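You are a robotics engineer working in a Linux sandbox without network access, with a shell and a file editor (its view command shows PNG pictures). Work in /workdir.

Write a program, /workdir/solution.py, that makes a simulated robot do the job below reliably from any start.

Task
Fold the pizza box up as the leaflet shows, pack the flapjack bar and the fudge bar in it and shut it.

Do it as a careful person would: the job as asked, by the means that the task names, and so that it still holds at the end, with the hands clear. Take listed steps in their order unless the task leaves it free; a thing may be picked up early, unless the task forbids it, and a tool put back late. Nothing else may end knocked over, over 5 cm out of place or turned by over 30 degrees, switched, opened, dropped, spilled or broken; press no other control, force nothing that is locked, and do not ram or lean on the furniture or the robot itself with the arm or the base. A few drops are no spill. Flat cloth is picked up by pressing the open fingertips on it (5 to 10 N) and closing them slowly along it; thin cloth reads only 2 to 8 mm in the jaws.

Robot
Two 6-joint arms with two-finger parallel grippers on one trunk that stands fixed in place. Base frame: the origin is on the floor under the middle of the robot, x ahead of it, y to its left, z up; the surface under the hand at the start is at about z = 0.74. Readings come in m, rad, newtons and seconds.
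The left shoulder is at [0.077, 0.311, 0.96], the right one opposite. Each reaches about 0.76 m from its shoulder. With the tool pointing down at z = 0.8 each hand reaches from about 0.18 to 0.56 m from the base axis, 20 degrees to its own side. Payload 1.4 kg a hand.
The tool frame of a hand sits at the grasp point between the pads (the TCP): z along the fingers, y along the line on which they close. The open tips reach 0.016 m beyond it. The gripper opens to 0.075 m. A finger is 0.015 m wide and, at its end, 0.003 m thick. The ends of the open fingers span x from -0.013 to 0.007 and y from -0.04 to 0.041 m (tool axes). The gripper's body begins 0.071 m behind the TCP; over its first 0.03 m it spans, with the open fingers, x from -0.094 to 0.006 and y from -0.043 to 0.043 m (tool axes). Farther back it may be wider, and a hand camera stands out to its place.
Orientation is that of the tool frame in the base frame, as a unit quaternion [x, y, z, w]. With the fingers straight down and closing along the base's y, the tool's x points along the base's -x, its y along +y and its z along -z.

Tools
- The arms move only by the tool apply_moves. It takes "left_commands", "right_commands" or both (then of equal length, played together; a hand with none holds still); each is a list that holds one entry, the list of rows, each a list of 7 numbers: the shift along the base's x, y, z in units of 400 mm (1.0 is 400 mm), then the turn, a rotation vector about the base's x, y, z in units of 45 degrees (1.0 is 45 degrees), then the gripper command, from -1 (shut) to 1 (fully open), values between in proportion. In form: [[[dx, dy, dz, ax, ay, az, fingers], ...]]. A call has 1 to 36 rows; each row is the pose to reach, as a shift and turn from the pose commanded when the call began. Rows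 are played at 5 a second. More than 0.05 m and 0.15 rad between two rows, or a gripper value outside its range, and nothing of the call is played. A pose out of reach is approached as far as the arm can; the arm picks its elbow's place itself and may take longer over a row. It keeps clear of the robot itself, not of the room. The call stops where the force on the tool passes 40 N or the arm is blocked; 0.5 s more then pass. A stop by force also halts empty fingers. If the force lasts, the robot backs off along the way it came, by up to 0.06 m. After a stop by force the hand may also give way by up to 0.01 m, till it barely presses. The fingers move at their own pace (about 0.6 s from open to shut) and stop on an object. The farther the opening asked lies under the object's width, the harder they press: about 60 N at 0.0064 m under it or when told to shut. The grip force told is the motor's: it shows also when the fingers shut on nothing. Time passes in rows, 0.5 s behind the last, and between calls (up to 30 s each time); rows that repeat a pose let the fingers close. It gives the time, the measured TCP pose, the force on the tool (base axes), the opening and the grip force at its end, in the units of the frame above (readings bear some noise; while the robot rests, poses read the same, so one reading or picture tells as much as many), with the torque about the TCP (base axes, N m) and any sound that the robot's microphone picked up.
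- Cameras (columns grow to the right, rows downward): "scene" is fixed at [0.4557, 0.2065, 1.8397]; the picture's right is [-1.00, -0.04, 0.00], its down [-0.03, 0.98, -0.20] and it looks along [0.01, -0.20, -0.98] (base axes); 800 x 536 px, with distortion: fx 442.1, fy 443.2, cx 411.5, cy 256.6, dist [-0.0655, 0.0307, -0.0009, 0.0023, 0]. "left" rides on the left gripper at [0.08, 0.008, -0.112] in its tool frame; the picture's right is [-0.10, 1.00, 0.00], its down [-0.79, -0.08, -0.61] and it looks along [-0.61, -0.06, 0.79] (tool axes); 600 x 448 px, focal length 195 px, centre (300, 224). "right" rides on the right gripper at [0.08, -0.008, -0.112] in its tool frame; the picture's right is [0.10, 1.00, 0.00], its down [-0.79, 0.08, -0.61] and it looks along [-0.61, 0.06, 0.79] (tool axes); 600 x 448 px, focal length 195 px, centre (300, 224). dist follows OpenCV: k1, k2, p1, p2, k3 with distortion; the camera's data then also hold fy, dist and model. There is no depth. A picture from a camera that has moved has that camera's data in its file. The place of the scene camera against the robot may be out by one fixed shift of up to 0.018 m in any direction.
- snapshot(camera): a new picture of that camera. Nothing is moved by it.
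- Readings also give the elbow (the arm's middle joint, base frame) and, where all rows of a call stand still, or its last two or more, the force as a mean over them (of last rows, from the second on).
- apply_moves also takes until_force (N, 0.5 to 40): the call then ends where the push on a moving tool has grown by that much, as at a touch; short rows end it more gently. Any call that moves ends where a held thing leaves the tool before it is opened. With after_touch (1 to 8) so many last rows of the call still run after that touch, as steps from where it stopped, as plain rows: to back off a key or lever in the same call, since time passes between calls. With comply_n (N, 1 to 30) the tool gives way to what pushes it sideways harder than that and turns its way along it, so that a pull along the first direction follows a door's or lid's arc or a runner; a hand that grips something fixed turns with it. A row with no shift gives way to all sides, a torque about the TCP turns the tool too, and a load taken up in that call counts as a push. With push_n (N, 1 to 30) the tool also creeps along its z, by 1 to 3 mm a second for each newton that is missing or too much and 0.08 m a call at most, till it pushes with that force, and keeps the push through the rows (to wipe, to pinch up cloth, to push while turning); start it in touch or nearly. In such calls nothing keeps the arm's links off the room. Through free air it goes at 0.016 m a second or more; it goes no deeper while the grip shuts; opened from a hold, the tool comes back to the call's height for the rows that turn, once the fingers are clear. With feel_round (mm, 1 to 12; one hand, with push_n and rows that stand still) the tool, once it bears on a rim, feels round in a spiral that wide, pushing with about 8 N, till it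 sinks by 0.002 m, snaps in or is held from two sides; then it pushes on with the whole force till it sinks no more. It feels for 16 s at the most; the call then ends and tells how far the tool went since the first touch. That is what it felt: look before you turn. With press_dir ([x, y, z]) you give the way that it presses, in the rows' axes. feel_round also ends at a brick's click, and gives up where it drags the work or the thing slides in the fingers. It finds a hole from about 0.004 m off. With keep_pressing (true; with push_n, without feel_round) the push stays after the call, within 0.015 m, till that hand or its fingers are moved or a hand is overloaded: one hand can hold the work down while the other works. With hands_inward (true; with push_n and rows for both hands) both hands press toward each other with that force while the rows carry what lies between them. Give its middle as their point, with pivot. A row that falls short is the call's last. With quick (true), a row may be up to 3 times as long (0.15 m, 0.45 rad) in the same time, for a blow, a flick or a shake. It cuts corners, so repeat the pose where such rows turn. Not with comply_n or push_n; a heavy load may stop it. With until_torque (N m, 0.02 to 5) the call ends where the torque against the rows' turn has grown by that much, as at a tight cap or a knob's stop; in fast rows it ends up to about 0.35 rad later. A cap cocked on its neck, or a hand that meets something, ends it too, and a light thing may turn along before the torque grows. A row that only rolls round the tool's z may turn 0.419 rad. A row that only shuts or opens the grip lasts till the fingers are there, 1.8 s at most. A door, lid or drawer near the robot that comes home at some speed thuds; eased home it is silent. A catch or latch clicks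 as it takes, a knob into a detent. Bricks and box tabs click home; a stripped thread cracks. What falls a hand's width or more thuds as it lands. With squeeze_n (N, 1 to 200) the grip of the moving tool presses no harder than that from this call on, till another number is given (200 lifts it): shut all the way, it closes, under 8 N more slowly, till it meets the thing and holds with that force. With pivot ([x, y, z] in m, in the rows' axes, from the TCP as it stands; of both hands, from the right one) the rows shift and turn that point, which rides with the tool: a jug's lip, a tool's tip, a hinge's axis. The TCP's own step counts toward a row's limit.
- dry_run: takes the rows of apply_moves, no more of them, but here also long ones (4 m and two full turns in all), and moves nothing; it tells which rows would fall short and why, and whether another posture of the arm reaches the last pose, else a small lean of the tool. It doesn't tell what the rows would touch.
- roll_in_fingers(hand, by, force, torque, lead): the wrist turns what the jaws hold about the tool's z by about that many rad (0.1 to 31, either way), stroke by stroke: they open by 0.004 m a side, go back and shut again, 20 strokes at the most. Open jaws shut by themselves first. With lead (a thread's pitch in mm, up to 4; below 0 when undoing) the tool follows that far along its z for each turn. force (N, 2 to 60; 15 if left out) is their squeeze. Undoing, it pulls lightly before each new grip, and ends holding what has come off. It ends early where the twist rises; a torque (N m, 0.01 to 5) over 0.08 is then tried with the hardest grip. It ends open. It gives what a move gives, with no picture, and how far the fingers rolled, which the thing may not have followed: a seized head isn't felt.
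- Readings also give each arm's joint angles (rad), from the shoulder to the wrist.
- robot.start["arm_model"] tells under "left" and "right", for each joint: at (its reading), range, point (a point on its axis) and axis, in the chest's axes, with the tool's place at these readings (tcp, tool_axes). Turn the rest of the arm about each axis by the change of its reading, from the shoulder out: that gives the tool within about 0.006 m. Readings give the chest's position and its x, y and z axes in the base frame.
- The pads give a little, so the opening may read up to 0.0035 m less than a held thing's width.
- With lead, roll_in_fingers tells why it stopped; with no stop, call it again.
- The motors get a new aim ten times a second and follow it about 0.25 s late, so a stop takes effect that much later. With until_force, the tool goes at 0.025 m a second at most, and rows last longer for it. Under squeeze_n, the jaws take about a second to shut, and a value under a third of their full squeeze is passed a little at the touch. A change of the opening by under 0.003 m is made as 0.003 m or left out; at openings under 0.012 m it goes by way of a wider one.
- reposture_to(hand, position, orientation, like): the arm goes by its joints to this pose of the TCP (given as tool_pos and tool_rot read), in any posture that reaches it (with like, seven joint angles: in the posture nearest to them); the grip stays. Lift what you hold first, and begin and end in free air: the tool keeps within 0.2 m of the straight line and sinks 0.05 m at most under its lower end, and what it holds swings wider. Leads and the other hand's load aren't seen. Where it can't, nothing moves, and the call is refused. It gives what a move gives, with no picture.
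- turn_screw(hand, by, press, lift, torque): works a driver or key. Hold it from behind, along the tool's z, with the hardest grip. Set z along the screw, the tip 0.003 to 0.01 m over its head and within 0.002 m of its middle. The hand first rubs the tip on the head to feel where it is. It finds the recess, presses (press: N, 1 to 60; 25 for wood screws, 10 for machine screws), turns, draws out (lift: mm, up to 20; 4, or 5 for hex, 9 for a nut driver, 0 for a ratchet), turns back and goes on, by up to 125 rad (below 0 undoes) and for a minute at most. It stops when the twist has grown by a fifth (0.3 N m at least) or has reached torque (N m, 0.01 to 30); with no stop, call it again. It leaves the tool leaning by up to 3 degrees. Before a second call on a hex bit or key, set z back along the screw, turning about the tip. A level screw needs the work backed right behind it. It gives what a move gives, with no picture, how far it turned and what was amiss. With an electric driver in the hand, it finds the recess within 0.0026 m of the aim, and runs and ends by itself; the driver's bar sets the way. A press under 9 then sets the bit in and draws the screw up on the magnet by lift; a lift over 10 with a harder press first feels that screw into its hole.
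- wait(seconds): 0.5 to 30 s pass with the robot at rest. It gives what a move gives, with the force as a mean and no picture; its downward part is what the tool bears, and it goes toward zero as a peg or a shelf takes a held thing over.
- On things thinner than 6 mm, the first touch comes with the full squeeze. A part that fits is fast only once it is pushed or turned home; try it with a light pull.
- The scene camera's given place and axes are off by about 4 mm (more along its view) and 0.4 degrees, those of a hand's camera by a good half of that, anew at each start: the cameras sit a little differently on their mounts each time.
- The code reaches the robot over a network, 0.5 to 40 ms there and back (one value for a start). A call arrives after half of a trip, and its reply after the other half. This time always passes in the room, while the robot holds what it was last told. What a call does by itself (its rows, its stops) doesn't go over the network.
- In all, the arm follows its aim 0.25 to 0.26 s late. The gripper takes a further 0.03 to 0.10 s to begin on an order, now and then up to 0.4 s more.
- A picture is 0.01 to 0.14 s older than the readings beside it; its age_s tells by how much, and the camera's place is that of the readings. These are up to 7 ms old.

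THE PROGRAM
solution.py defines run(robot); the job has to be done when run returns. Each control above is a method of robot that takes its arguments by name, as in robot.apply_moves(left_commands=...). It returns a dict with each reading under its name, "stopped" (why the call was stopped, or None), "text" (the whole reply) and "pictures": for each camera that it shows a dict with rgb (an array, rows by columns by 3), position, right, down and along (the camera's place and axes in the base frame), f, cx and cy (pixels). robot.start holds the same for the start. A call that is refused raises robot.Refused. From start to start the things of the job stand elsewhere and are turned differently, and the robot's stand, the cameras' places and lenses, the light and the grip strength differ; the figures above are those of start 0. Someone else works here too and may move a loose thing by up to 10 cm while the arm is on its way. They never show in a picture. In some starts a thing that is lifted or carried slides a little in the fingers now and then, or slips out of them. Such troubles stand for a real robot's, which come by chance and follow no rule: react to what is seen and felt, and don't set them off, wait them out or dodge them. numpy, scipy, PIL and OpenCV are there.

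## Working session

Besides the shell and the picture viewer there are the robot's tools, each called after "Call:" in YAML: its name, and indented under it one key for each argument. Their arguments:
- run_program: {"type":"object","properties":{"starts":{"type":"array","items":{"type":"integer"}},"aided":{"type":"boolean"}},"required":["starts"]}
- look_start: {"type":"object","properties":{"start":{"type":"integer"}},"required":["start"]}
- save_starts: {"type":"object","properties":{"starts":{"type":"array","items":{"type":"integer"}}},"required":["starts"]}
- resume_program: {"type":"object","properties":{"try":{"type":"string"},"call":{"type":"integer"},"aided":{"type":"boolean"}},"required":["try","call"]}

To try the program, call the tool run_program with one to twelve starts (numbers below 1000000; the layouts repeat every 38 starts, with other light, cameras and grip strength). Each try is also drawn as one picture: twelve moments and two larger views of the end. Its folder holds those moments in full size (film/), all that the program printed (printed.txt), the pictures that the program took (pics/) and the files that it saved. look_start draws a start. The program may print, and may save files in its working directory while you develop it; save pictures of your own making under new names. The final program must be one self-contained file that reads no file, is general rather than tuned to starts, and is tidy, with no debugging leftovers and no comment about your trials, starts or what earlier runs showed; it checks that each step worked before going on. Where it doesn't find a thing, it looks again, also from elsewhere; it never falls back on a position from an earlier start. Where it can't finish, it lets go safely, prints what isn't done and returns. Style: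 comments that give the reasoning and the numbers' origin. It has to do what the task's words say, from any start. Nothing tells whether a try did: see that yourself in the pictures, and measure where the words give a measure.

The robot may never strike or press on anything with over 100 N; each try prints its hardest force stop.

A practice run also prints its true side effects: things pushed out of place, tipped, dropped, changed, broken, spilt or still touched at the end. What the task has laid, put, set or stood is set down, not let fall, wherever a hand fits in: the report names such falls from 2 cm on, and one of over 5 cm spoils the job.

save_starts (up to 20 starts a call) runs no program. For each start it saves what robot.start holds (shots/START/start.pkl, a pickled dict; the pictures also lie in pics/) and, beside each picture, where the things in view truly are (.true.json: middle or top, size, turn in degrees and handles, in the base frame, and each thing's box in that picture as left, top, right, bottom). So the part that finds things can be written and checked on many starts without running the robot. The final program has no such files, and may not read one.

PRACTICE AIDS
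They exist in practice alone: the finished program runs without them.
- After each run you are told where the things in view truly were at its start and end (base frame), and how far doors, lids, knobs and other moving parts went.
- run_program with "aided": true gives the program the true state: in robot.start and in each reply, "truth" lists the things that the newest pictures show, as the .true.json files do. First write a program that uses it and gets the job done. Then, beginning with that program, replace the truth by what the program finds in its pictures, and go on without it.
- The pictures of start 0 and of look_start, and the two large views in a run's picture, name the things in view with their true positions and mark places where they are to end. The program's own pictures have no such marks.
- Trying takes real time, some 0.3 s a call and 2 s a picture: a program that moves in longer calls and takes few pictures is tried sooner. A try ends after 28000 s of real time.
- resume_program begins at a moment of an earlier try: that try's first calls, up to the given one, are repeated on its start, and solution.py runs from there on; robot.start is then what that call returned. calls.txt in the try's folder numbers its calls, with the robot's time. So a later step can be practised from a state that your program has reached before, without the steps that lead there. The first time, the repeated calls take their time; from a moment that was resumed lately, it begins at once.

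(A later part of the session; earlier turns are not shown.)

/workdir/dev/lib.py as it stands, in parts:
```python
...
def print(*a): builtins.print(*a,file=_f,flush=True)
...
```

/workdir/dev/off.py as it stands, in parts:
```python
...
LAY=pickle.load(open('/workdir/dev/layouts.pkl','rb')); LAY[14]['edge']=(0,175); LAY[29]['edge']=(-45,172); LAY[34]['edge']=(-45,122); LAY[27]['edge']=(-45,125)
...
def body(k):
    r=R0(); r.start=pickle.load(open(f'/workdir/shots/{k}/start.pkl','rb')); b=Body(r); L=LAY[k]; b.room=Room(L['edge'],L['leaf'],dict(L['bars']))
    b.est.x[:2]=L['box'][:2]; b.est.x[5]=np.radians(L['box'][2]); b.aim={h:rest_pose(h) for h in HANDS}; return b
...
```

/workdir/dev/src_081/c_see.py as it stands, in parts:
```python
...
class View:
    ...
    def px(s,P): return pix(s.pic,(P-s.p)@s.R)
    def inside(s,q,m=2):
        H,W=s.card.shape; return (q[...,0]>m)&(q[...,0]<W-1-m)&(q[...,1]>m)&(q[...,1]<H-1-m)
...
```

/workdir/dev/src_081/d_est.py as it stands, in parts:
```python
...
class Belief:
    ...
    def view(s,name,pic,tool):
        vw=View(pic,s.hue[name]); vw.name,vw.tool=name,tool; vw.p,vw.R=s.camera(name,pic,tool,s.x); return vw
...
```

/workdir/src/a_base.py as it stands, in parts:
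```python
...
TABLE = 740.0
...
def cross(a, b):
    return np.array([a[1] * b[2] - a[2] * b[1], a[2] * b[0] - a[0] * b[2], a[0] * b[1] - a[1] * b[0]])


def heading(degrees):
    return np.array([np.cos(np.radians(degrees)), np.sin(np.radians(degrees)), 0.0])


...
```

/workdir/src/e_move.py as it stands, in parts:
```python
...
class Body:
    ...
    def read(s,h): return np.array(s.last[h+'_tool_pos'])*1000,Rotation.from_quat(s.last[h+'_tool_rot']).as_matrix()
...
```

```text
truly, at the start (base frame, m): pizza box middle [0.351, -0.205, 0.741], turned 141.0 degrees; flapjack bar middle [0.459, 0.143, 0.748], turned -34.0 degrees; pizza box inside top [0.35, -0.207, 0.743], turned 141.0 degrees; fudge bar middle [0.693, 0.01, 0.748], turned -80.0 degrees; pizza box right side middle [0.263, -0.135, 0.741], turned to 0.0 degrees (shut 90.0, open 0.0); pizza box right back ear middle [0.19, -0.226, 0.741], turned to 0.0 degrees (shut 90.0, open 0.0); pizza box right front ear middle [0.337, -0.043, 0.741], turned to -0.0 degrees (shut 90.0, open 0.0); pizza box back wall middle [0.277, -0.298, 0.741], turned to -0.0 degrees (shut 90.0, open 0.0); pizza box front wall middle [0.425, -0.113, 0.741], turned to -0.0 degrees (shut 90.0, open 0.0); pizza box wall top middle [0.444, -0.09, 0.741], turned to -0.0 degrees (shut 90.0, open 0.0); pizza box left side middle [0.44, -0.276, 0.741], turned to 0.0 degrees (shut 90.0, open 0.0); pizza box inner wall middle [0.462, -0.067, 0.741], turned to -0.0 degrees (shut 90.0, open 0.0); pizza box left back ear middle [0.366, -0.368, 0.741], turned to 0.0 degrees (shut 90.0, open 0.0); pizza box left front ear middle [0.513, -0.184, 0.741], turned to -0.0 degrees (shut 90.0, open 0.0); pizza box right lid wing middle [0.124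, -0.324, 0.741], turned to 0.0 degrees (shut 90.0, open 0.0); pizza box lid middle [0.207, -0.386, 0.741], turned to 0.0 degrees (shut 90.0, open 0.0)
truly, at the end (base frame, m): pizza box middle [0.423, 0.053, 0.741], turned 173.0 degrees; flapjack bar middle [0.419, 0.017, 0.751], turned -8.0 degrees; pizza box inside top [0.423, 0.052, 0.743], turned 173.0 degrees; fudge bar middle [0.441, 0.082, 0.751], turned -8.0 degrees; leaflet middle [0.521, -0.393, 0.873], turned -131.0 degrees; pizza box wall top middle [0.434, 0.141, 0.795], turned to 80.0 degrees (shut 90.0, open 0.0); pizza box front wall middle [0.435, 0.145, 0.768], turned to 89.6 degrees (shut 90.0, open 0.0); pizza box inner wall middle [0.434, 0.138, 0.77], turned to 99.2 degrees (shut 90.0, open 0.0); pizza box lid flap middle [0.433, 0.133, 0.767], turned to 86.0 degrees (shut 90.0, open 0.0); pizza box right side middle [0.337, 0.065, 0.768], turned to 89.7 degrees (shut 90.0, open 0.0); pizza box right lid wing middle [0.341, 0.06, 0.771], turned to 90.3 degrees (shut 90.0, open 0.0); pizza box right back ear middle [0.355, -0.026, 0.768], turned to 91.7 degrees (shut 90.0, open 0.0); pizza box lid middle [0.422, 0.047, 0.792], turned to 93.9 degrees (shut 90.0, open 0.0); pizza box back wall middle [0.411, -0.038, 0.768], turned to 88.0 degrees (shut 90.0, open 0.0)
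truly, parts that move: pizza box right side turns from 90 (shut) to 0 (open) degrees: 0 at the start, 0 to 137.3 on the way, 89.7 at the end; pizza box right back ear turns from 90 (shut) to 0 (open) degrees: 0 at the start, -5.5 to 165.5 on the way, 91.7 at the end; pizza box right front ear turns from 90 (shut) to 0 (open) degrees: -0 at the start, -5.6 to 149 on the way, 89.6 at the end; pizza box back wall turns from 90 (shut) to 0 (open) degrees: -0 at the start, -1.3 to 90.6 on the way, 88 at the end; pizza box front wall turns from 90 (shut) to 0 (open) degrees: -0 at the start, -0.1 to 92.7 on the way, 89.6 at the end; pizza box wall top turns from 90 (shut) to 0 (open) degrees: -0 at the start, -0.1 to 81.5 on the way, 80 at the end; pizza box left side turns from 90 (shut) to 0 (open) degrees: 0 at the start, 0 to 139.8 on the way, 89.7 at the end; pizza box inner wall turns from 90 (shut) to 0 (open) degrees: -0 at the start, -0 to 122.5 on the way, 99.2 at the end
The box is folded, packed and shut.

start 55: the program ran to its end; ended at 1310 s after 592 calls; force stops 1, the hardest at 40 N; side effects: none; picture: runs/093_start55/film.png
truly, at the start (base frame, m): pizza box middle [0.506, -0.183, 0.741], turned 166.0 degrees; flapjack bar middle [0.348, 0.101, 0.748], turned -95.0 degrees; pizza box inside top [0.505, -0.185, 0.743], turned 166.0 degrees; fudge bar middle [0.582, 0.195, 0.748], turned 95.0 degrees; pizza box right side middle [0.396, -0.157, 0.741], turned to 0.0 degrees (shut 90.0, open 0.0); pizza box right back ear middle [0.368, -0.271, 0.741], turned to 0.0 degrees (shut 90.0, open 0.0); pizza box back wall middle [0.478, -0.298, 0.741], turned to -0.0 degrees (shut 90.0, open 0.0); pizza box right front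 ear middle [0.423, -0.042, 0.741], turned to -0.0 degrees (shut 90.0, open 0.0); pizza box right lid wing middle [0.35, -0.387, 0.741], turned to 0.0 degrees (shut 90.0, open 0.0); pizza box front wall middle [0.533, -0.068, 0.741], turned to -0.0 degrees (shut 90.0, open 0.0); pizza box lid middle [0.451, -0.408, 0.741], turned to 0.0 degrees (shut 90.0, open 0.0); pizza box wall top middle [0.541, -0.039, 0.741], turned to -0.0 degrees (shut 90.0, open 0.0); pizza box left side middle [0.616, -0.21, 0.741], turned to 0.0 degrees (shut 90.0, open 0.0); pizza box inner wall middle [0.547, -0.011, 0.741], turned to -0.0 degrees (shut 90.0, open 0.0); pizza box left back ear middle [0.588, -0.324, 0.741], turned to 0.0 degrees (shut 90.0, open 0.0); pizza box left front ear middle [0.643, -0.096, 0.741], turned to -0.0 degrees (shut 90.0, open 0.0)
truly, at the end (base frame, m): pizza box middle [0.445, 0.001, 0.741], turned 173.0 degrees; flapjack bar middle [0.441, -0.029, 0.751], turned 174.0 degrees; pizza box inside top [0.445, -0.001, 0.743], turned 173.0 degrees; fudge bar middle [0.452, 0.038, 0.751], turned 172.0 degrees; pizza box right back ear middle [0.377, -0.08, 0.768], turned to 90.0 degrees (shut 90.0, open 0.0); pizza box wall top middle [0.455, 0.089, 0.795], turned to 83.2 degrees (shut 90.0, open 0.0); pizza box back wall middle [0.434, -0.091, 0.768], turned to 88.2 degrees (shut 90.0, open 0.0); pizza box front wall middle [0.456, 0.092, 0.768], turned to 89.5 degrees (shut 90.0, open 0.0); pizza box inner wall middle [0.455, 0.085, 0.769], turned to 96.0 degrees (shut 90.0, open 0.0); pizza box lid flap middle [0.454, 0.081, 0.766], turned to 85.9 degrees (shut 90.0, open 0.0); pizza box right side middle [0.359, 0.011, 0.768], turned to 89.7 degrees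 (shut 90.0, open 0.0); pizza box right lid wing middle [0.363, 0.007, 0.77], turned to 89.3 degrees (shut 90.0, open 0.0)
truly, parts that move: pizza box right side turns from 90 (shut) to 0 (open) degrees: 0 at the start, 0 to 144.1 on the way, 89.7 at the end; pizza box right back ear turns from 90 (shut) to 0 (open) degrees: 0 at the start, -21.4 to 165.7 on the way, 90 at the end; pizza box back wall turns from 90 (shut) to 0 (open) degrees: -0 at the start, -0.8 to 90.5 on the way, 88.2 at the end; pizza box right front ear turns from 90 (shut) to 0 (open) degrees: -0 at the start, -21.5 to 145.6 on the way, 89.6 at the end; pizza box right lid wing turns from 90 (shut) to 0 (open) degrees: 0 at the start, 0 to 159.6 on the way, 89.3 at the end; pizza box front wall turns from 90 (shut) to 0 (open) degrees: -0 at the start, -0.4 to 91.9 on the way, 89.5 at the end; pizza box lid turns from 90 (shut) to 0 (open) degrees: 0 at the start, -2.7 to 94.4 on the way, 94 at the end; pizza box wall top turns from 90 (shut) to 0 (open) degrees: -0 at the start, -0 to 84.5 on the way, 83.2 at the end
The box is folded, packed and shut.

start 60: the program ran to its end; ended at 1303 s after 566 calls; force stops 0; side effects: none; picture: runs/093_start60/film.png
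truly, at the start (base frame, m): pizza box middle [0.326, -0.121, 0.741], turned 136.0 degrees; flapjack bar middle [0.581, -0.079, 0.748], turned 174.0 degrees; pizza box inside top [0.325, -0.122, 0.743], turned 136.0 degrees; fudge bar middle [0.506, 0.096, 0.748], turned -142.0 degrees; pizza box back wall middle [0.244, -0.206, 0.741], turned to -0.0 degrees (shut 90.0, open 0.0); pizza box left side middle [0.408, -0.2, 0.741], turned to 0.0 degrees (shut 90.0, open 0.0); pizza box left back ear middle [0.326, -0.284, 0.741], turned to 0.0 degrees (shut 90.0, open 0.0); pizza box right side middle [0.245, -0.042, 0.741], turned to 0.0 degrees (shut 90.0, open 0.0); pizza box right back ear middle [0.163, -0.127, 0.741], turned to 0.0 degrees (shut 90.0, open 0.0); pizza box lid middle [0.166, -0.287, 0.741], turned to 0.0 degrees (shut 90.0, open 0.0); pizza box front wall middle [0.408, -0.036, 0.741], turned to -0.0 degrees (shut 90.0, open 0.0); pizza box left lid wing middle [0.237, -0.361, 0.741], turned to 0.0 degrees (shut 90.0, open 0.0); pizza box left front ear middle [0.489, -0.115, 0.741], turned to -0.0 degrees (shut 90.0, open 0.0); pizza box wall top middle [0.429, -0.015, 0.741], turned to -0.0 degrees (shut 90.0, open 0.0); pizza box right front ear middle [0.327, 0.042, 0.741], turned to -0.0 degrees (shut 90.0, open 0.0); pizza box inner wall middle [0.45, 0.007, 0.741], turned to -0.0 degrees (shut 90.0, open 0.0)
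truly, at the end (base frame, m): pizza box middle [0.415, 0.048, 0.741], turned 172.0 degrees; flapjack bar middle [0.421, 0.007, 0.751], turned 172.0 degrees; pizza box inside top [0.414, 0.046, 0.743], turned 172.0 degrees; fudge bar middle [0.423, 0.078, 0.751], turned 170.0 degrees; leaflet middle [0.489, -0.43, 0.873], turned -138.0 degrees; pizza box wall top middle [0.427, 0.136, 0.795], turned to 81.7 degrees (shut 90.0, open 0.0); pizza box front wall middle [0.428, 0.139, 0.768], turned to 89.5 degrees (shut 90.0, open 0.0); pizza box inner wall middle [0.427, 0.132, 0.769], turned to 97.5 degrees (shut 90.0, open 0.0); pizza box lid flap middle [0.426, 0.128, 0.766], turned to 86.1 degrees (shut 90.0, open 0.0); pizza box right side middle [0.329, 0.06, 0.768], turned to 89.6 degrees (shut 90.0, open 0.0); pizza box right lid wing middle [0.333, 0.056, 0.77], turned to 89.1 degrees (shut 90.0, open 0.0); pizza box lid middle [0.414, 0.042, 0.791], turned to 93.8 degrees (shut 90.0, open 0.0); pizza box right back ear middle [0.345, -0.031, 0.768], turned to 90.4 degrees (shut 90.0, open 0.0); pizza box back wall middle [0.401, -0.043, 0.768], turned to 88.4 degrees (shut 90.0, open 0.0)
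truly, parts that move: pizza box back wall turns from 90 (shut) to 0 (open) degrees: -0 at the start, -0.9 to 90.5 on the way, 88.4 at the end; pizza box left side turns from 90 (shut) to 0 (open) degrees: 0 at the start, 0 to 140.5 on the way, 89.6 at the end; pizza box left back ear turns from 90 (shut) to 0 (open) degrees: 0 at the start, -12.1 to 169.1 on the way, 90.8 at the end; pizza box right side turns from 90 (shut) to 0 (open) degrees: 0 at the start, 0 to 143.8 on the way, 89.6 at the end; pizza box right back ear turns from 90 (shut) to 0 (open) degrees: 0 at the start, -20.8 to 162.5 on the way, 90.4 at the end; pizza box lid turns from 90 (shut) to 0 (open) degrees: 0 at the start, -1.1 to 93.8 on the way, 93.8 at the end; pizza box front wall turns from 90 (shut) to 0 (open) degrees: -0 at the start, -0.4 to 91.9 on the way, 89.5 at the end; pizza box left lid wing turns from 90 (shut) to 0 (open) degrees: 0 at the start, 0 to 155.3 on the way, 88.1 at the end
The box is folded, packed and shut.

start 54: the program ran to its end; ended at 1092 s after 487 calls; force stops 3, the hardest at 42 N; side effects: none; picture: runs/093_start54/film.png
truly, at the start (base frame, m): pizza box middle [0.387, -0.144, 0.741], turned 158.0 degrees; flapjack bar middle [0.295, 0.195, 0.748], turned 30.0 degrees; pizza box inside top [0.386, -0.145, 0.743], turned 158.0 degrees; fudge bar middle [0.592, 0.143, 0.748], turned 103.0 degrees; pizza box right side middle [0.282, -0.102, 0.741], turned to 0.0 degrees (shut 90.0, open 0.0); pizza box right front ear middle [0.325, 0.007, 0.741], turned to -0.0 degrees (shut 90.0, open 0.0); pizza box right back ear middle [0.238, -0.211, 0.741], turned to 0.0 degrees (shut 90.0, open 0.0); pizza box front wall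 middle [0.43, -0.034, 0.741], turned to -0.0 degrees (shut 90.0, open 0.0); pizza box back wall middle [0.343, -0.254, 0.741], turned to -0.0 degrees (shut 90.0, open 0.0); pizza box wall top middle [0.442, -0.006, 0.741], turned to -0.0 degrees (shut 90.0, open 0.0); pizza box inner wall middle [0.452, 0.021, 0.741], turned to -0.0 degrees (shut 90.0, open 0.0); pizza box left side middle [0.492, -0.186, 0.741], turned to -0.0 degrees (shut 90.0, open 0.0); pizza box left front ear middle [0.535, -0.077, 0.741], turned to -0.0 degrees (shut 90.0, open 0.0); pizza box left back ear middle [0.448, -0.295, 0.741], turned to 0.0 degrees (shut 90.0, open 0.0); pizza box right lid wing middle [0.204, -0.324, 0.741], turned to 0.0 degrees (shut 90.0, open 0.0); pizza box lid middle [0.301, -0.359, 0.741], turned to 0.0 degrees (shut 90.0, open 0.0)
truly, at the end (base frame, m): pizza box middle [0.436, -0.011, 0.741], turned 179.0 degrees; flapjack bar middle [0.399, -0.018, 0.751], turned -91.0 degrees; fudge bar middle [0.469, -0.012, 0.751], turned 89.0 degrees; pizza box right back ear middle [0.377, -0.097, 0.768], turned to 92.4 degrees (shut 90.0, open 0.0); pizza box wall top middle [0.438, 0.078, 0.795], turned to 82.3 degrees (shut 90.0, open 0.0); pizza box back wall middle [0.434, -0.103, 0.768], turned to 88.0 degrees (shut 90.0, open 0.0); pizza box front wall middle [0.438, 0.081, 0.768], turned to 89.5 degrees (shut 90.0, open 0.0); pizza box inner wall middle [0.438, 0.074, 0.769], turned to 96.8 degrees (shut 90.0, open 0.0); pizza box lid flap middle [0.437, 0.069, 0.772], turned to 87.6 degrees (shut 90.0, open 0.0); pizza box right lid wing middle [0.354, -0.013, 0.773], turned to 89.6 degrees (shut 90.0, open 0.0); pizza box right side middle [0.349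, -0.009, 0.768], turned to 89.6 degrees (shut 90.0, open 0.0); pizza box lid middle [0.436, -0.018, 0.794], turned to 92.3 degrees (shut 90.0, open 0.0)
truly, parts that move: pizza box right side turns from 90 (shut) to 0 (open) degrees: 0 at the start, 0 to 141 on the way, 89.6 at the end; pizza box right front ear turns from 90 (shut) to 0 (open) degrees: -0 at the start, -13.1 to 147.4 on the way, 89.6 at the end; pizza box right back ear turns from 90 (shut) to 0 (open) degrees: 0 at the start, -13.1 to 166.8 on the way, 92.4 at the end; pizza box front wall turns from 90 (shut) to 0 (open) degrees: -0 at the start, -0.7 to 90.7 on the way, 89.5 at the end; pizza box back wall turns from 90 (shut) to 0 (open) degrees: -0 at the start, -0.4 to 90.5 on the way, 88 at the end; pizza box wall top turns from 90 (shut) to 0 (open) degrees: -0 at the start, -0 to 83.9 on the way, 82.3 at the end; pizza box inner wall turns from 90 (shut) to 0 (open) degrees: -0 at the start, -0 to 124.4 on the way, 96.8 at the end; pizza box left side turns from 90 (shut) to 0 (open) degrees: -0 at the start, -0 to 141 on the way, 89.5 at the end
The box is folded, packed and shut.

start 56: the program ran to its end; ended at 1441 s after 622 calls; force stops 0; side effects: none; picture: runs/093_start56/film.png
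truly, at the start (base frame, m): pizza box middle [0.367, -0.144, 0.741], turned 110.0 degrees; flapjack bar middle [0.493, 0.161, 0.748], turned -122.0 degrees; pizza box inside top [0.366, -0.145, 0.743], turned 110.0 degrees; fudge bar middle [0.584, 0.069, 0.748], turned -179.0 degrees; pizza box right side middle [0.328, -0.038, 0.741], turned to 0.0 degrees (shut 90.0, open 0.0); pizza box back wall middle [0.256, -0.185, 0.741], turned to -0.0 degrees (shut 90.0, open 0.0); pizza box right back ear middle [0.218, -0.079, 0.741], turned to 0.0 degrees (shut 90.0, open 0.0); pizza box front wall middle [0.478, -0.104, 0.741], turned to -0.0 degrees (shut 90.0, open 0.0); pizza box left side middle [0.406, -0.251, 0.741], turned to 0.0 degrees (shut 90.0, open 0.0); pizza box right front ear middle [0.438, 0.002, 0.741], turned to -0.0 degrees (shut 90.0, open 0.0); pizza box left back ear middle [0.296, -0.291, 0.741], turned to 0.0 degrees (shut 90.0, open 0.0); pizza box wall top middle [0.506, -0.093, 0.741], turned to -0.0 degrees (shut 90.0, open 0.0); pizza box lid middle [0.15, -0.224, 0.741], turned to 0.0 degrees (shut 90.0, open 0.0); pizza box right lid wing middle [0.111, -0.129, 0.741], turned to 0.0 degrees (shut 90.0, open 0.0); pizza box inner wall middle [0.534, -0.083, 0.741], turned to -0.0 degrees (shut 90.0, open 0.0); pizza box left front ear middle [0.516, -0.21, 0.741], turned to -0.0 degrees (shut 90.0, open 0.0)
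truly, at the end (base frame, m): pizza box middle [0.407, 0.056, 0.741], turned 170.0 degrees; flapjack bar middle [0.401, 0.021, 0.751], turned 172.0 degrees; pizza box inside top [0.407, 0.054, 0.743], turned 170.0 degrees; fudge bar middle [0.413, 0.088, 0.751], turned 172.0 degrees; pizza box wall top middle [0.422, 0.143, 0.795], turned to 81.1 degrees (shut 90.0, open 0.0); pizza box front wall middle [0.422, 0.147, 0.768], turned to 89.5 degrees (shut 90.0, open 0.0); pizza box inner wall middle [0.421, 0.14, 0.769], turned to 98.1 degrees (shut 90.0, open 0.0); pizza box lid flap middle [0.42, 0.136, 0.766], turned to 87.9 degrees (shut 90.0, open 0.0); leaflet middle [0.603, -0.325, 0.873], turned -129.0 degrees; pizza box right side middle [0.321, 0.07, 0.768], turned to 89.5 degrees (shut 90.0, open 0.0); pizza box right lid wing middle [0.325, 0.067, 0.77], turned to 88.4 degrees (shut 90.0, open 0.0); pizza box lid middle [0.406, 0.051, 0.791], turned to 92.3 degrees (shut 90.0, open 0.0); pizza box right back ear middle [0.336, -0.022, 0.768], turned to 89.6 degrees (shut 90.0, open 0.0); pizza box back wall middle [0.392, -0.034, 0.768], turned to 89.9 degrees (shut 90.0, open 0.0)
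truly, parts that move: pizza box right side turns from 90 (shut) to 0 (open) degrees: 0 at the start, 0 to 139.8 on the way, 89.5 at the end; pizza box back wall turns from 90 (shut) to 0 (open) degrees: -0 at the start, -0.8 to 90.5 on the way, 89.9 at the end; pizza box right back ear turns from 90 (shut) to 0 (open) degrees: 0 at the start, -10.7 to 162 on the way, 89.6 at the end; pizza box front wall turns from 90 (shut) to 0 (open) degrees: -0 at the start, -0.1 to 95.2 on the way, 89.5 at the end; pizza box left side turns from 90 (shut) to 0 (open) degrees: 0 at the start, 0 to 140.8 on the way, 89.5 at the end; pizza box right front ear turns from 90 (shut) to 0 (open) degrees: -0 at the start, -10.7 to 146.7 on the way, 89.6 at the end; pizza box left back ear turns from 90 (shut) to 0 (open) degrees: 0 at the start, -12.7 to 164 on the way, 89.6 at the end; pizza box wall top turns from 90 (shut) to 0 (open) degrees: -0 at the start, -0.1 to 82.5 on the way, 81.1 at the end
The box is folded, packed and shut.

start 57: the program ran to its end; ended at 1320 s after 568 calls; force stops 0; side effects: none; picture: runs/093_start57/film.png
truly, at the start (base frame, m): pizza box middle [0.361, -0.074, 0.741], turned 127.0 degrees; flapjack bar middle [0.603, 0.25, 0.748], turned -26.0 degrees; pizza box inside top [0.36, -0.075, 0.743], turned 127.0 degrees; fudge bar middle [0.697, 0.121, 0.748], turned 144.0 degrees; pizza box back wall middle [0.266, -0.144, 0.741], turned to -0.0 degrees (shut 90.0, open 0.0); pizza box left back ear middle [0.334, -0.234, 0.741], turned to 0.0 degrees (shut 90.0, open 0.0); pizza box left side middle [0.428, -0.164, 0.741], turned to 0.0 degrees (shut 90.0, open 0.0); pizza box right back ear middle [0.199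, -0.053, 0.741], turned to 0.0 degrees (shut 90.0, open 0.0); pizza box right side middle [0.293, 0.017, 0.741], turned to 0.0 degrees (shut 90.0, open 0.0); pizza box lid middle [0.175, -0.212, 0.741], turned to 0.0 degrees (shut 90.0, open 0.0); pizza box front wall middle [0.456, -0.003, 0.741], turned to -0.0 degrees (shut 90.0, open 0.0); pizza box left lid wing middle [0.234, -0.296, 0.741], turned to 0.0 degrees (shut 90.0, open 0.0); pizza box right lid wing middle [0.111, -0.131, 0.741], turned to 0.0 degrees (shut 90.0, open 0.0); pizza box left front ear middle [0.523, -0.094, 0.741], turned to -0.0 degrees (shut 90.0, open 0.0); pizza box wall top middle [0.48, 0.015, 0.741], turned to -0.0 degrees (shut 90.0, open 0.0); pizza box right front ear middle [0.388, 0.087, 0.741], turned to -0.0 degrees (shut 90.0, open 0.0)
truly, at the end (base frame, m): pizza box middle [0.376, -0.095, 0.741], turned 155.0 degrees; flapjack bar middle [0.361, -0.129, 0.751], turned -25.0 degrees; fudge bar middle [0.392, -0.065, 0.751], turned 155.0 degrees; pizza box back wall middle [0.337, -0.179, 0.768], turned to 88.1 degrees (shut 90.0, open 0.0); pizza box right back ear middle [0.287, -0.15, 0.768], turned to 91.5 degrees (shut 90.0, open 0.0); pizza box lid middle [0.373, -0.101, 0.792], turned to 93.8 degrees (shut 90.0, open 0.0); leaflet middle [0.599, -0.299, 0.873], turned -140.0 degrees; pizza box left side middle [0.454, -0.131, 0.768], turned to 89.7 degrees (shut 90.0, open 0.0); pizza box right lid wing middle [0.3, -0.064, 0.771], turned to 91.8 degrees (shut 90.0, open 0.0); pizza box right side middle [0.297, -0.058, 0.768], turned to 89.7 degrees (shut 90.0, open 0.0); pizza box wall top middle [0.413, -0.015, 0.795], turned to 78.3 degrees (shut 90.0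, open 0.0); pizza box lid flap middle [0.41, -0.022, 0.767], turned to 86.1 degrees (shut 90.0, open 0.0); pizza box inner wall middle [0.412, -0.018, 0.77], turned to 100.7 degrees (shut 90.0, open 0.0)
truly, parts that move: pizza box back wall turns from 90 (shut) to 0 (open) degrees: -0 at the start, -2.3 to 90.6 on the way, 88.1 at the end; pizza box left back ear turns from 90 (shut) to 0 (open) degrees: 0 at the start, -16.5 to 163.6 on the way, 91.5 at the end; pizza box left side turns from 90 (shut) to 0 (open) degrees: 0 at the start, 0 to 142.3 on the way, 89.7 at the end; pizza box right back ear turns from 90 (shut) to 0 (open) degrees: 0 at the start, -13.5 to 165.3 on the way, 91.5 at the end; pizza box right side turns from 90 (shut) to 0 (open) degrees: 0 at the start, 0 to 141.2 on the way, 89.7 at the end; pizza box lid turns from 90 (shut) to 0 (open) degrees: 0 at the start, -7.3 to 93.8 on the way, 93.8 at the end; pizza box front wall turns from 90 (shut) to 0 (open) degrees: -0 at the start, -0 to 94.4 on the way, 89.6 at the end; pizza box left lid wing turns from 90 (shut) to 0 (open) degrees: 0 at the start, -1.1 to 158 on the way, 88.1 at the end
The box is folded, packed and shut.

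start 61: the program ran to its end; ended at 1544 s after 677 calls; force stops 0; side effects: none; picture: runs/093_start61/film.png
truly, at the start (base frame, m): pizza box middle [0.352, -0.19, 0.741], turned 118.0 degrees; flapjack bar middle [0.534, 0.136, 0.748], turned -25.0 degrees; pizza box inside top [0.35, -0.19, 0.743], turned 118.0 degrees; fudge bar middle [0.595, -0.025, 0.748], turned 1.0 degrees; pizza box back wall middle [0.247, -0.244, 0.741], turned to -0.0 degrees (shut 90.0, open 0.0); pizza box left back ear middle [0.3, -0.344, 0.741], turned to 0.0 degrees (shut 90.0, open 0.0); pizza box left side middle [0.404, -0.29, 0.741], turned to 0.0 degrees (shut 90.0, open 0.0); pizza box right back ear middle [0.195, -0.144, 0.741], turned to 0.0 degrees (shut 90.0, open 0.0); pizza box right side middle [0.299, -0.089, 0.741], turned to 0.0 degrees (shut 90.0, open 0.0); pizza box lid middle [0.147, -0.297, 0.741], turned to 0.0 degrees (shut 90.0, open 0.0); pizza box front wall middle [0.457, -0.135, 0.741], turned to -0.0 degrees (shut 90.0, open 0.0); pizza box left lid wing middle [0.191, -0.389, 0.741], turned to 0.0 degrees (shut 90.0, open 0.0); pizza box left front ear middle [0.508, -0.235, 0.741], turned to -0.0 degrees (shut 90.0, open 0.0); pizza box wall top middle [0.483, -0.121, 0.741], turned to -0.0 degrees (shut 90.0, open 0.0); pizza box right lid wing middle [0.096, -0.207, 0.741], turned to 0.0 degrees (shut 90.0, open 0.0); pizza box right front ear middle [0.404, -0.035, 0.741], turned to -0.0 degrees (shut 90.0, open 0.0)
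truly, at the end (base frame, m): pizza box middle [0.426, 0.025, 0.741], turned 180.0 degrees; flapjack bar middle [0.456, 0.021, 0.751], turned -90.0 degrees; pizza box inside top [0.426, 0.023, 0.743], turned 180.0 degrees; fudge bar middle [0.389, 0.019, 0.751], turned -87.0 degrees; pizza box wall top middle [0.427, 0.113, 0.795], turned to 79.5 degrees (shut 90.0, open 0.0); pizza box front wall middle [0.427, 0.116, 0.768], turned to 89.6 degrees (shut 90.0, open 0.0); pizza box inner wall middle [0.427, 0.109, 0.77], turned to 99.6 degrees (shut 90.0, open 0.0); pizza box lid flap middle [0.427, 0.105, 0.768], turned to 86.4 degrees (shut 90.0, open 0.0); leaflet middle [0.619, -0.365, 0.873], turned -129.0 degrees; pizza box right back ear middle [0.368, -0.062, 0.768], turned to 92.7 degrees (shut 90.0, open 0.0); pizza box back wall middle [0.425, -0.068, 0.768], turned to 88.1 degrees (shut 90.0, open 0.0); pizza box right side middle [0.339, 0.025, 0.768], turned to 89.7 degrees (shut 90.0, open 0.0); pizza box right lid wing middle [0.344, 0.021, 0.771], turned to 89.8 degrees (shut 90.0, open 0.0); pizza box lid middle [0.426, 0.018, 0.792], turned to 93.5 degrees (shut 90.0, open 0.0)
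truly, parts that move: pizza box back wall turns from 90 (shut) to 0 (open) degrees: -0 at the start, -1.7 to 90.6 on the way, 88.1 at the end; pizza box left back ear turns from 90 (shut) to 0 (open) degrees: 0 at the start, -14.3 to 171.1 on the way, 92.7 at the end; pizza box left side turns from 90 (shut) to 0 (open) degrees: 0 at the start, 0 to 141.5 on the way, 89.7 at the end; pizza box right back ear turns from 90 (shut) to 0 (open) degrees: 0 at the start, -4.9 to 163.3 on the way, 92.7 at the end; pizza box right side turns from 90 (shut) to 0 (open) degrees: 0 at the start, 0 to 137.9 on the way, 89.7 at the end; pizza box lid turns from 90 (shut) to 0 (open) degrees: 0 at the start, -5.8 to 93.5 on the way, 93.5 at the end; pizza box front wall turns from 90 (shut) to 0 (open) degrees: -0 at the start, -0.1 to 92.9 on the way, 89.6 at the end; pizza box left lid wing turns from 90 (shut) to 0 (open) degrees: 0 at the start, 0 to 150.4 on the way, 89.1 at the end
The box is folded, packed and shut.

start 62: the program ran to its end; ended at 1324 s after 582 calls; force stops 0; side effects: none; picture: runs/093_start62/film.png
truly, at the start (base frame, m): pizza box middle [0.28, -0.162, 0.741], turned 105.0 degrees; flapjack bar middle [0.496, 0.137, 0.748], turned 18.0 degrees; pizza box inside top [0.278, -0.162, 0.743], turned 105.0 degrees; fudge bar middle [0.64, -0.006, 0.748], turned -104.0 degrees; pizza box left side middle [0.309, -0.271, 0.741], turned to -0.0 degrees (shut 90.0, open 0.0); pizza box front wall middle [0.395, -0.132, 0.741], turned to -0.0 degrees (shut 90.0, open 0.0); pizza box left front ear middle [0.422, -0.241, 0.741], turned to -0.0 degrees (shut 90.0, open 0.0); pizza box wall top middle [0.423, -0.124,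 0.741], turned to -0.0 degrees (shut 90.0, open 0.0); pizza box inner wall middle [0.452, -0.117, 0.741], turned to -0.0 degrees (shut 90.0, open 0.0); pizza box right side middle [0.252, -0.052, 0.741], turned to 0.0 degrees (shut 90.0, open 0.0); pizza box back wall middle [0.166, -0.192, 0.741], turned to -0.0 degrees (shut 90.0, open 0.0); pizza box left back ear middle [0.195, -0.301, 0.741], turned to 0.0 degrees (shut 90.0, open 0.0); pizza box right front ear middle [0.365, -0.023, 0.741], turned to -0.0 degrees (shut 90.0, open 0.0); pizza box right back ear middle [0.138, -0.082, 0.741], turned to 0.0 degrees (shut 90.0, open 0.0); leaflet middle [0.671, -0.375, 0.873], turned -134.0 degrees
truly, at the end (base frame, m): pizza box middle [0.407, 0.006, 0.741], turned 179.0 degrees; flapjack bar middle [0.366, 0.009, 0.751], turned -93.0 degrees; pizza box inside top [0.406, 0.005, 0.743], turned 179.0 degrees; fudge bar middle [0.438, 0.006, 0.751], turned -93.0 degrees; pizza box wall top middle [0.409, 0.095, 0.795], turned to 81.0 degrees (shut 90.0, open 0.0); pizza box right back ear middle [0.347, -0.077, 0.768], turned to 96.7 degrees (shut 90.0, open 0.0); pizza box front wall middle [0.409, 0.098, 0.768], turned to 89.5 degrees (shut 90.0, open 0.0); pizza box inner wall middle [0.409, 0.091, 0.769], turned to 98.1 degrees (shut 90.0, open 0.0); pizza box back wall middle [0.404, -0.086, 0.768], turned to 88.5 degrees (shut 90.0, open 0.0); pizza box lid flap middle [0.408, 0.087, 0.769], turned to 87.4 degrees (shut 90.0, open 0.0); leaflet middle [0.672, -0.375, 0.873], turned -134.0 degrees; pizza box right side middle [0.32, 0.009, 0.768], turned to 89.8 degrees (shut 90.0, open 0.0); pizza box right lid wing middle [0.325, 0.005, 0.772], turned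 to 90.1 degrees (shut 90.0, open 0.0); pizza box lid middle [0.406, 0.0, 0.793], turned to 92.6 degrees (shut 90.0, open 0.0)
truly, parts that move: pizza box left side turns from 90 (shut) to 0 (open) degrees: -0 at the start, -0 to 143.7 on the way, 89.8 at the end; pizza box front wall turns from 90 (shut) to 0 (open) degrees: -0 at the start, -0 to 92.1 on the way, 89.5 at the end; pizza box left front ear turns from 90 (shut) to 0 (open) degrees: -0 at the start, -16.3 to 144.3 on the way, 89.6 at the end; pizza box wall top turns from 90 (shut) to 0 (open) degrees: -0 at the start, -0.3 to 82.5 on the way, 81 at the end; pizza box inner wall turns from 90 (shut) to 0 (open) degrees: -0 at the start, -0 to 122.5 on the way, 98.1 at the end; pizza box right side turns from 90 (shut) to 0 (open) degrees: 0 at the start, 0 to 141.6 on the way, 89.8 at the end; pizza box back wall turns from 90 (shut) to 0 (open) degrees: -0 at the start, -1.1 to 90.8 on the way, 88.5 at the end; pizza box left back ear turns from 90 (shut) to 0 (open) degrees: 0 at the start, -16.5 to 172 on the way, 96.7 at the end
The box is folded, packed and shut.

start 63: the program ran to its end; ended at 1391 s after 605 calls; force stops 2, the hardest at 40 N; side effects: none; picture: runs/093_start63/film.png
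truly, at the start (base frame, m): pizza box middle [0.379, -0.199, 0.741], turned 129.0 degrees; flapjack bar middle [0.485, 0.147, 0.748], turned 31.0 degrees; pizza box inside top [0.377, -0.2, 0.743], turned 129.0 degrees; fudge bar middle [0.565, 0.117, 0.748], turned -134.0 degrees; pizza box back wall middle [0.287, -0.274, 0.741], turned to -0.0 degrees (shut 90.0, open 0.0); pizza box right side middle [0.307, -0.111, 0.741], turned to 0.0 degrees (shut 90.0, open 0.0); pizza box right back ear middle [0.216, -0.186, 0.741], turned to 0.0 degrees (shut 90.0, open 0.0); pizza box left side middle [0.45, -0.287, 0.741], turned to 0.0 degrees (shut 90.0, open 0.0); pizza box left back ear middle [0.359, -0.361, 0.741], turned to 0.0 degrees (shut 90.0, open 0.0); pizza box front wall middle [0.47, -0.124, 0.741], turned to -0.0 degrees (shut 90.0, open 0.0); pizza box right front ear middle [0.398, -0.037, 0.741], turned to -0.0 degrees (shut 90.0, open 0.0); pizza box wall top middle [0.493, -0.105, 0.741], turned to -0.0 degrees (shut 90.0, open 0.0); pizza box lid middle [0.2, -0.345, 0.741], turned to 0.0 degrees (shut 90.0, open 0.0); pizza box left front ear middle [0.541, -0.212, 0.741], turned to -0.0 degrees (shut 90.0, open 0.0); pizza box right lid wing middle [0.132, -0.268, 0.741], turned to 0.0 degrees (shut 90.0, open 0.0); pizza box inner wall middle [0.516, -0.087, 0.741], turned to -0.0 degrees (shut 90.0, open 0.0)
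truly, at the end (base frame, m): pizza box middle [0.438, 0.001, 0.741], turned 179.0 degrees; flapjack bar middle [0.435, -0.036, 0.751], turned -4.0 degrees; pizza box inside top [0.438, 0.0, 0.743], turned 179.0 degrees; fudge bar middle [0.439, 0.036, 0.751], turned 175.0 degrees; pizza box right back ear middle [0.38, -0.085, 0.768], turned to 90.4 degrees (shut 90.0, open 0.0); pizza box wall top middle [0.44, 0.09, 0.795], turned to 83.2 degrees (shut 90.0, open 0.0); pizza box front wall middle [0.44, 0.093, 0.768], turned to 89.5 degrees (shut 90.0, open 0.0); pizza box back wall middle [0.437, -0.091, 0.768], turned to 88.8 degrees (shut 90.0, open 0.0); pizza box inner wall middle [0.44, 0.086, 0.769], turned to 96.0 degrees (shut 90.0, open 0.0); leaflet middle [0.634, -0.393, 0.873], turned -135.0 degrees; pizza box lid flap middle [0.44, 0.082, 0.766], turned to 86.6 degrees (shut 90.0, open 0.0); pizza box right side middle [0.352, 0.003, 0.768], turned to 89.8 degrees (shut 90.0, open 0.0); pizza box right lid wing middle [0.357, 0.0, 0.77], turned to 90.5 degrees (shut 90.0, open 0.0)
truly, parts that move: pizza box back wall turns from 90 (shut) to 0 (open) degrees: -0 at the start, -2.1 to 90.6 on the way, 88.8 at the end; pizza box right side turns from 90 (shut) to 0 (open) degrees: 0 at the start, 0 to 137.5 on the way, 89.8 at the end; pizza box right back ear turns from 90 (shut) to 0 (open) degrees: 0 at the start, -5.9 to 172 on the way, 90.4 at the end; pizza box left side turns from 90 (shut) to 0 (open) degrees: 0 at the start, 0 to 142.6 on the way, 89.6 at the end; pizza box left back ear turns from 90 (shut) to 0 (open) degrees: 0 at the start, -13.4 to 161.4 on the way, 91.4 at the end; pizza box front wall turns from 90 (shut) to 0 (open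) degrees: -0 at the start, -0.5 to 91.8 on the way, 89.5 at the end; pizza box right front ear turns from 90 (shut) to 0 (open) degrees: -0 at the start, -6 to 148.9 on the way, 89.6 at the end; pizza box wall top turns from 90 (shut) to 0 (open) degrees: -0 at the start, -0.6 to 84.7 on the way, 83.2 at the end
The box is folded, packed and shut.
```

```bash
cd /workdir; cp -r src dev/src_093; ls view | head -30; cat dev/leaf.py | head -30; cat src/h_lid.py
```

```text
a.jpg
a.png
m0.jpg
m1.jpg
m2.jpg
m3.jpg
tmpl.png
import pickle,cv2,numpy as np
st=pickle.load(open('shots/27/start.pkl','rb'))
im=st['pictures']['scene']['rgb'][:,:,::-1]
print({k:v for k,v in st['pictures']['scene'].items() if k!='rgb'})
print({k:v for k,v in st['pictures']['left'].items() if k!='rgb'})
cv2.imwrite('view/a.png',cv2.resize(im[0:290,150:470],None,fx=4,fy=4,interpolation=cv2.INTER_CUBIC))
# ---------------------------------------------------------------- the back wall and the lid
def raised(total,fold=0): return {'back':min(total-fold,90),'lid':max(total-90,fold)}
def wing_pose(st,total,goal,name,h,sign,reach,first,last,w=24,out=0,pull=0):
    """The jaws astride a standing wing. They close along the back crease, so the wing may pivot between the pads as the lid rises."""
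    F,t=with_angles(st,{**raised(total),name:90}).frames()[name]; p=t+F@[-144.6-reach-pull,np.sign(PANELS[name][1][1])*(82+26),0]
    y=st.R[:,1]*sign; R=rot(st.R[:,1],first+(last-first)*total/goal)@np.array([cross(y,-Z),y,-Z]).T
    return Pt(p-R[:,2]*out,R,w,(-3,0,4),-F[:,0]*pull/3)
def plan_raise(b,st,goal,draws=100):
    stages=(0,goal/2,goal); cards=[Card(with_angles(st,raised(a))) for a in stages]
    def keys(name,*how):
        return [(wing_pose(st,0,goal,name,*how,w=36,out=50),cards[0],()),*((wing_pose(st,a,goal,name,*how,w=10),c,(name,'flap')) for a,c in zip(stages,cards)),(wing_pose(st,goal*0.55,goal,name,*how,w=30,out=50),Card(with_angles(st,raised(goal*0.55))),())]
    def plan(h):
        score,(name,*how)=search(lambda name,*x:rate(b,h,keys(name,h,*x))-0.2*x[3]-0.03*x[2],['wing+','wing-'],[1,-1],(100,138),(-35,15),(-15,45),draws=2*draws)
        return score,[h,name]+how,keys(name,h,*how),((-35,40),(-55,55),0)
    return best_pair(b,st,[plan(h) for h in HANDS],draws)
def raise_lid(b,plan,goal):
    """Crease the back wall: lift the lid by a wing, keep it up, and let it back until the crease is slack."""
    _,(h,name,*how),hold=plan; take_hold(b,h,hold)
    def pose(a,**k): return wing_pose(st,a,goal,name,h,*how,**k)
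    st=b.est.box(); b.travel(h,pose(0,w=36,out=50)); st=observe(b,h)
    b.outcomes=({'back':(5,45),'lid':(-5,5)},{'back':(-2,8),name:(40,100)})
    shift=follow(b,h,[pose(0,w=36,out=25)],step=14); shift=follow(b,h,[pose(0,w=30)],shift*0.8,step=10); shut=pose(0,w=0).but(shift*0.5)
    b.go(h,shut,shut,shut,shut,step=3,squeeze_n=8); rep(b,h,'grasp'); last=0
    for a in np.linspace(0,goal,5)[1:]:
        if b.width(h)<1.2: break
        shift=follow(b,h,[pose(t,w=0,pull=4) for t in np.linspace(last,a,6)[1:]],shift*0.7,step=14,most=14); last=a; rep(b,h,'%.0f'%a)
    else: b.wait(5)
    b.go(h,*(pose(a,w=0,pull=2) for a in np.linspace(last,last*0.55,10)[1:]),step=16,again=1,carry_on=True); rep(b,h,'back')
    b.go(h,pose(last*0.55,w=26),pose(last*0.55,w=30,out=50),step=14,squeeze_n=200,again=1,carry_on=True)
    review(b,h)
def lid_fold(st):
    """The angle of the lid's own crease if an earlier go has creased it, else 0."""
    return st.ang['lid']*(st.ang['lid']>20)
def lid_pose(J,fold,total,lean,gap=0,push=0):
    """Shut fingers behind the lid: under its front edge at first, then sliding down to its middle.
    Once the lid's crease has been folded it gives before the back wall rises, so the fingers push next to it until the wall is upright."""
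    face=max(total,104+lean); inset=np.interp(total,*(([70,100,min(90+fold,146),156],[42,155,155,93]) if fold else ([10,40,70,115],[32,40,42,93])))
    tip=arc(53,raised(total,fold)['back'])+arc(173,total)-arc(inset,face)+arc(1.3+3*np.cos(np.radians(face-90-lean)),face-90)
    return J.pose(0,(tip[0]+gap,max(tip[1],5)),lean,0,arc(push,total+90))
def overhang(st):
    """How far outside the lid the fingers must come down: beyond the flap, and beyond a back wall that leans out."""
    back,total=np.radians([st.ang['back'],min(lid_angle(st),90)])
    return 38+45*max(np.cos(np.radians(lid_angle(st)+st.ang['flap'])),0)+53*max(np.cos(back)-np.cos(total),0)
def lid_angle(st): return st.ang['back']+st.ang['lid']
def plan_swing(b,st,h,draws=100):
    now,fold=min(lid_angle(st),140),lid_fold(st); stages=[a for a in(70,110,130) if a>now-6]; cards=[Card(st)]+[Card(with_angles(st,raised(a,fold))) for a in stages]
    def keys(sign,along,pitch,lean):
        J=Jaws(st,'back',h,sign,along,pitch); first=lid_pose(J,fold,now-6,lean,gap=overhang(st))
        return [(first.but(Z*65),cards[0],()),(first,cards[0],())]+[(lid_pose(J,fold,a,lean),c,NAMES) for a,c in zip(stages,cards[1:])]
    score,how=search(lambda *x:rate(b,h,keys(*x))-0.1*abs(x[1])-0.03*abs(x[2])-0.3*abs(x[3]+40),[1,-1],(-30,30),(-45,45),(-48,-32),draws=2*draws)
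    value=min(score,plan_tuck(b,st,OTHER[h],b.bulk(h,lid_pose(Jaws(st,'back',h,*how[:3]),fold,165,how[3])),draws//2)[0]) if score>-15 else score
    return value,[h]+how,keys(*how),RIM
def plan_shut(b,st,draws=100): return best_pair(b,st,[plan_swing(b,st,h,draws) for h in HANDS],draws)
TUCK_RISE=26
def tuck_pose(J,rise,flap,gap=0,push=0):
    """Shut fingers reach 15 mm below the flap's edge, while the lid stands `rise` degrees above level, but stay above the rim. The finger's flank is nearly upright, so its push doesn't draw the lid down."""
    edge=[-183.2,53]+arc(173,rise)+arc(45,rise-flap); up=max(edge[1]-15,np.interp(rise,[11,20],[60,66]))
    return J.pose(0,(edge[0]+4-0.18*max(edge[1]-up,0)+gap,up),-23,0,(-push,0))
def plan_tuck(b,st,h,other,draws=150):
    stages=((TUCK_RISE,st.ang['flap']),(TUCK_RISE,110),(11,101)); cards=[Card(with_angles(st,{**raised(180-e),'flap':a})) for e,a in stages]
    def score(sign,along,pitch):
        J=Jaws(st,'front',h,sign,along,pitch)
        keys=[(tuck_pose(J,*stages[0],gap=25),cards[0],())]+[(tuck_pose(J,*a),c,('flap','lid','top','inner','front')) for a,c in zip(stages,cards)]
        return rate(b,h,keys,other)-0.15*abs(along)-0.05*abs(pitch)
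    return search(score,[1,-1],(-25,25),(-45,45),draws=draws)
AJAR=({'back':(35,75),'lid':(25,70),'flap':(35,75)},{'back':(84,92),'lid':(65,86),'flap':(20,100)},{'back':(5,50),'lid':(-5,20),'flap':(35,75)},{'back':(10,40),'lid':(20,55),'flap':(35,75)})
LID=('back','lid','flap')
SPRUNG=(55,48,55)
LID_STATES=((89,92,88),(88,80,95),(88,70,60),(80,58,55),SPRUNG,(27,40,55),(27,7,55))
def expect_lid(b,angles,sd):
    for n,a in zip(LID,angles): b.est.expect(n,a,sd)
def shut_lid(b,plan):
    """Swing the lid over with one hand, turn its flap down with the other, and press it home."""
    _,(*how,lean),hold=plan; h=how[0]; g=OTHER[h]; take_hold(b,h,hold)
    st=b.est.box(); b.travel(h,lid_pose(Jaws(st,'back',*how),lid_fold(st),min(lid_angle(st),140)-6,lean,gap=overhang(st)).but(Z*65))
    st=observe(b,h); K=Jaws(st,'back',*how); now=min(lid_angle(st),140)-6; fold=lid_fold(st)
    def pose(a,**k): return lid_pose(K,fold,a,lean,**k)
    b.outcomes=b.doubts=AJAR; b.checked=False
    shift=follow(b,h,[pose(now,gap=overhang(st))],step=14); shift=follow(b,h,[pose(now)],shift*0.7,step=10); rep(b,h,'under')
    for a in(40,70,110,130-fold/6,180-TUCK_RISE):
        if a>150: b.holding.pop(g); pt=b.aim[g].but(f=(0,0,0)); b.go(g,pt,pt.but(st.R@[15,0,10]),pt.but(st.R@[60,0,40]),step=20)
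        if a>now: shift=follow(b,h,[pose(t,push=1) for t in np.linspace(now,a,int((a-now)/5)+2)[1:]],shift*0.7,step=14 if a<150 else 7,most=10); now=a; rep(b,h,str(a))
    expect_lid(b,(89,91-lid_rise(b,h),55),2)
    b.doubts=(); b.est.loosen(place=4,yaw=1.5,creases=1.5)
    try: tuck_flap(b,g,lambda a,push:pose(a,push=push).but(shift))
    finally:
        b.go(h,*(lid_pose(K,0,a,lean) for a in np.linspace(min(179-lid_rise(b,h),178),100,9)[1:]),step=14); b.go(h,lid_pose(K,0,100,lean,gap=30).but(Z*100))
        expect_lid(b,SPRUNG,8); b.doubts=AJAR
    expect_lid(b,LID_STATES[0],1); b.outcomes=()
def lid_rise(b,h):
    """How far the lid stands above level, by the fingertips that lie on it."""
    st=b.est.box(); u,_,z=(b.here(h).point(TIP)-st.c)@st.R; return azimuth([u+91.6,z-56])+3
def tuck_flap(b,g,lid):
    """While the other hand keeps the lid ajar, carry the flap's edge in over the front wall; then the lid goes down until the wall has the flap, and is pressed home."""
    h=OTHER[g]; st=b.est.box(); value,how=plan_tuck(b,st,g,b.bulk(h,b.aim[h],lid(170,0))); log('tuck',fmt((value,how)))
    b.travel(g,tuck_pose(Jaws(st,'front',g,*how),TUCK_RISE,st.ang['flap'],gap=30))
    st=observe(b,g,steady=False); J=Jaws(st,'front',g,*how); rise=180-lid_angle(st); now=st.ang['flap']
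    pt=tuck_pose(J,rise,now,gap=7); shift=settle(b,g,pt,follow(b,g,[pt],step=12)); rep(b,g,'on')
    def pose(t): return tuck_pose(J,rise,now+(0.7*rise+98-now)*t,gap=-2*t,push=0.5+2*t)
    for t in(0.5,1):
        shift=follow(b,g,[pose(k) for k in np.linspace(t-0.5,t,4)],shift*0.8,step=5,most=10); rep(b,g,str(t))
    shift=settle(b,g,pose(1),shift,most=12); rep(b,g,'set'); steps=np.linspace(rise,11,7)[1:]; entered=False
    if b.err@J.out>-8:
        b.play({g:[tuck_pose(J,e,0.7*e+98,gap=-2,push=3).but(shift) for e in steps],h:[lid(180-e,2+k) for k,e in enumerate(steps)]},again=1); rep(b,g,'in'); rep(b,h,'in')
        for push in(8,13,18,23):
            b.go(h,*[lid(173,push)]*3,step=3,again=1); rep(b,h,'deeper%d %.0f'%(push,lid_rise(b,h))); entered=lid_rise(b,h)<13+push//16
            if entered: break
    b.go(g,tuck_pose(J,11,101,gap=6).but(Z*(3 if entered else 12)),tuck_pose(J,11,101,gap=65).but(Z*(50 if entered else 12)),step=10,again=1)
    if not entered: b.go(g,b.aim[g].but(J.out*15+Z*40)); raise Stuck('the flap does not go in')
    pt=lid(180,9); b.go(h,pt,pt,pt,step=3,again=1); rep(b,h,'home'); b.wait(min(6*b.tries['shut the lid'],30))
def cover(vw,evidence,corners):
    """The sum of the evidence within the outline that these panels have in the picture."""
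    mask=np.zeros(evidence.shape,np.uint8)
    for P in corners: cv2.fillConvexPoly(mask,np.round(np.clip(vw.px(P),-3000,3000)*8).astype(np.int32),1,shift=3)
    return cv2.mean(evidence,mask)[0]*cv2.countNonZero(mask)
def lid_state(st,views):
    """The state of the lid whose outline takes in most card and least table. A shut box shows few clear edges, and its shaded walls count for neither."""
    pixels=np.indices(views[0].card.shape)[::-1].reshape(2,-1).T.astype(float); found=[]
    evidence=[(vw.card-0.45)*(1-vw.grey)*(vw.room.on_table(vw.ground(pixels))>0).reshape(vw.card.shape) for vw in views]
    for angles in LID_STATES:
        F=frames({**st.ang,**dict(zip(LID,angles))}); corners=[F[n][1]+P@F[n][0][:,:2].T for n,P in zip(NAMES,POLY) if 'ear' not in n]
        def score(*shift):
            s=placed(st,place_of(st)+shift); return sum(cover(vw,e,[s.c+P@s.R.T for P in corners]) for vw,e in zip(views,evidence))
        found.append((*search(score,(-25,25),(-25,25),(-7,7),draws=120),angles))
    log('lid',[(I(f[0]),I(f[1])) for f in found]); _,shift,angles=max(found); return place_of(st)+shift,angles
def check_lid(b):
    """Card creeps back for some seconds, so the lid is left alone for a quarter of a minute. Seen at a slant from the side and from behind, a lid that has risen hides some table. Until that is known, the arms keep out of the lid's whole sweep."""
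    st=b.est.box(); views=[]; b.room.keep_out=[block(st.c-10*st.R[:,0],azimuth(st.R[:,0]),[115,88,205])]
    try:
        for h in HANDS: make_way(b,h)
        b.wait(15)
        for u,v in((0,220),(-230,0)):
            eye=st.c+st.R@[u,v,210]; h='left' if eye[1]>100 else 'right'; make_way(b,OTHER[h])
            go_to_view(b,h,st.c+st.R@[20,0,50],near=eye); views.append(b.look(h)); record(b,views[-1],None); log(I((views[-1].p-st.c)@st.R))
        make_way(b,h)
    finally: b.room.keep_out=[]
    place,angles=lid_state(st,views); b.est.locate(place,5)
    if abs(way(place_of(st),place)[:2]).max()>22: b.outcomes=(dict(zip(LID,((a-4,a+4) for a in LID_STATES[0]))),*AJAR); raise Lost('the box has moved')
    expect_lid(b,angles,1); b.checked=angles==LID_STATES[0]
    if not b.checked: b.outcomes=({n:(a-9,a+9) for n,a in zip(LID,angles)},)
```

```bash
cd /workdir; python3 - <<'E'
exec(open('/workdir/dev/off.py').read())
from PIL import Image
# best close view of the leaflet among the start pictures of the right hand and scene
best=None
for k in LAY:
    try: b=body(k)
    except FileNotFoundError: continue
    s0=b.robot.start; x,y,yaw=b.room.leaflet; back=heading(yaw); side=cross(Z,back)
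    C=np.array([[x,y,TABLE]+side*a*210+(back*135+Z*265)*t for a,t in((1,1),(-1,1),(-1,0),(1,0))])
    for cam in('scene','right'):
        vw=b.est.view(cam,s0['pictures'][cam],None if cam=='scene' else b.read(cam)); q=vw.px(C)
        if vw.inside(q).all():
            A=cv2.contourArea(q.astype(np.float32))
            if best is None or A>best[0]: best=(A,k,cam,q,s0['pictures'][cam]['rgb'])
A,k,cam,q,im=best; print(A,k,cam)
H=cv2.getPerspectiveTransform(q.astype(np.float32),np.float32([[30,30],[1030,30],[1030,740],[30,740]]))
cv2.imwrite('view/a.jpg',cv2.warpPerspective(im[...,::-1],H,(1060,770),flags=cv2.INTER_CUBIC))
E
```

```text
45137.65987140749 33 right
```

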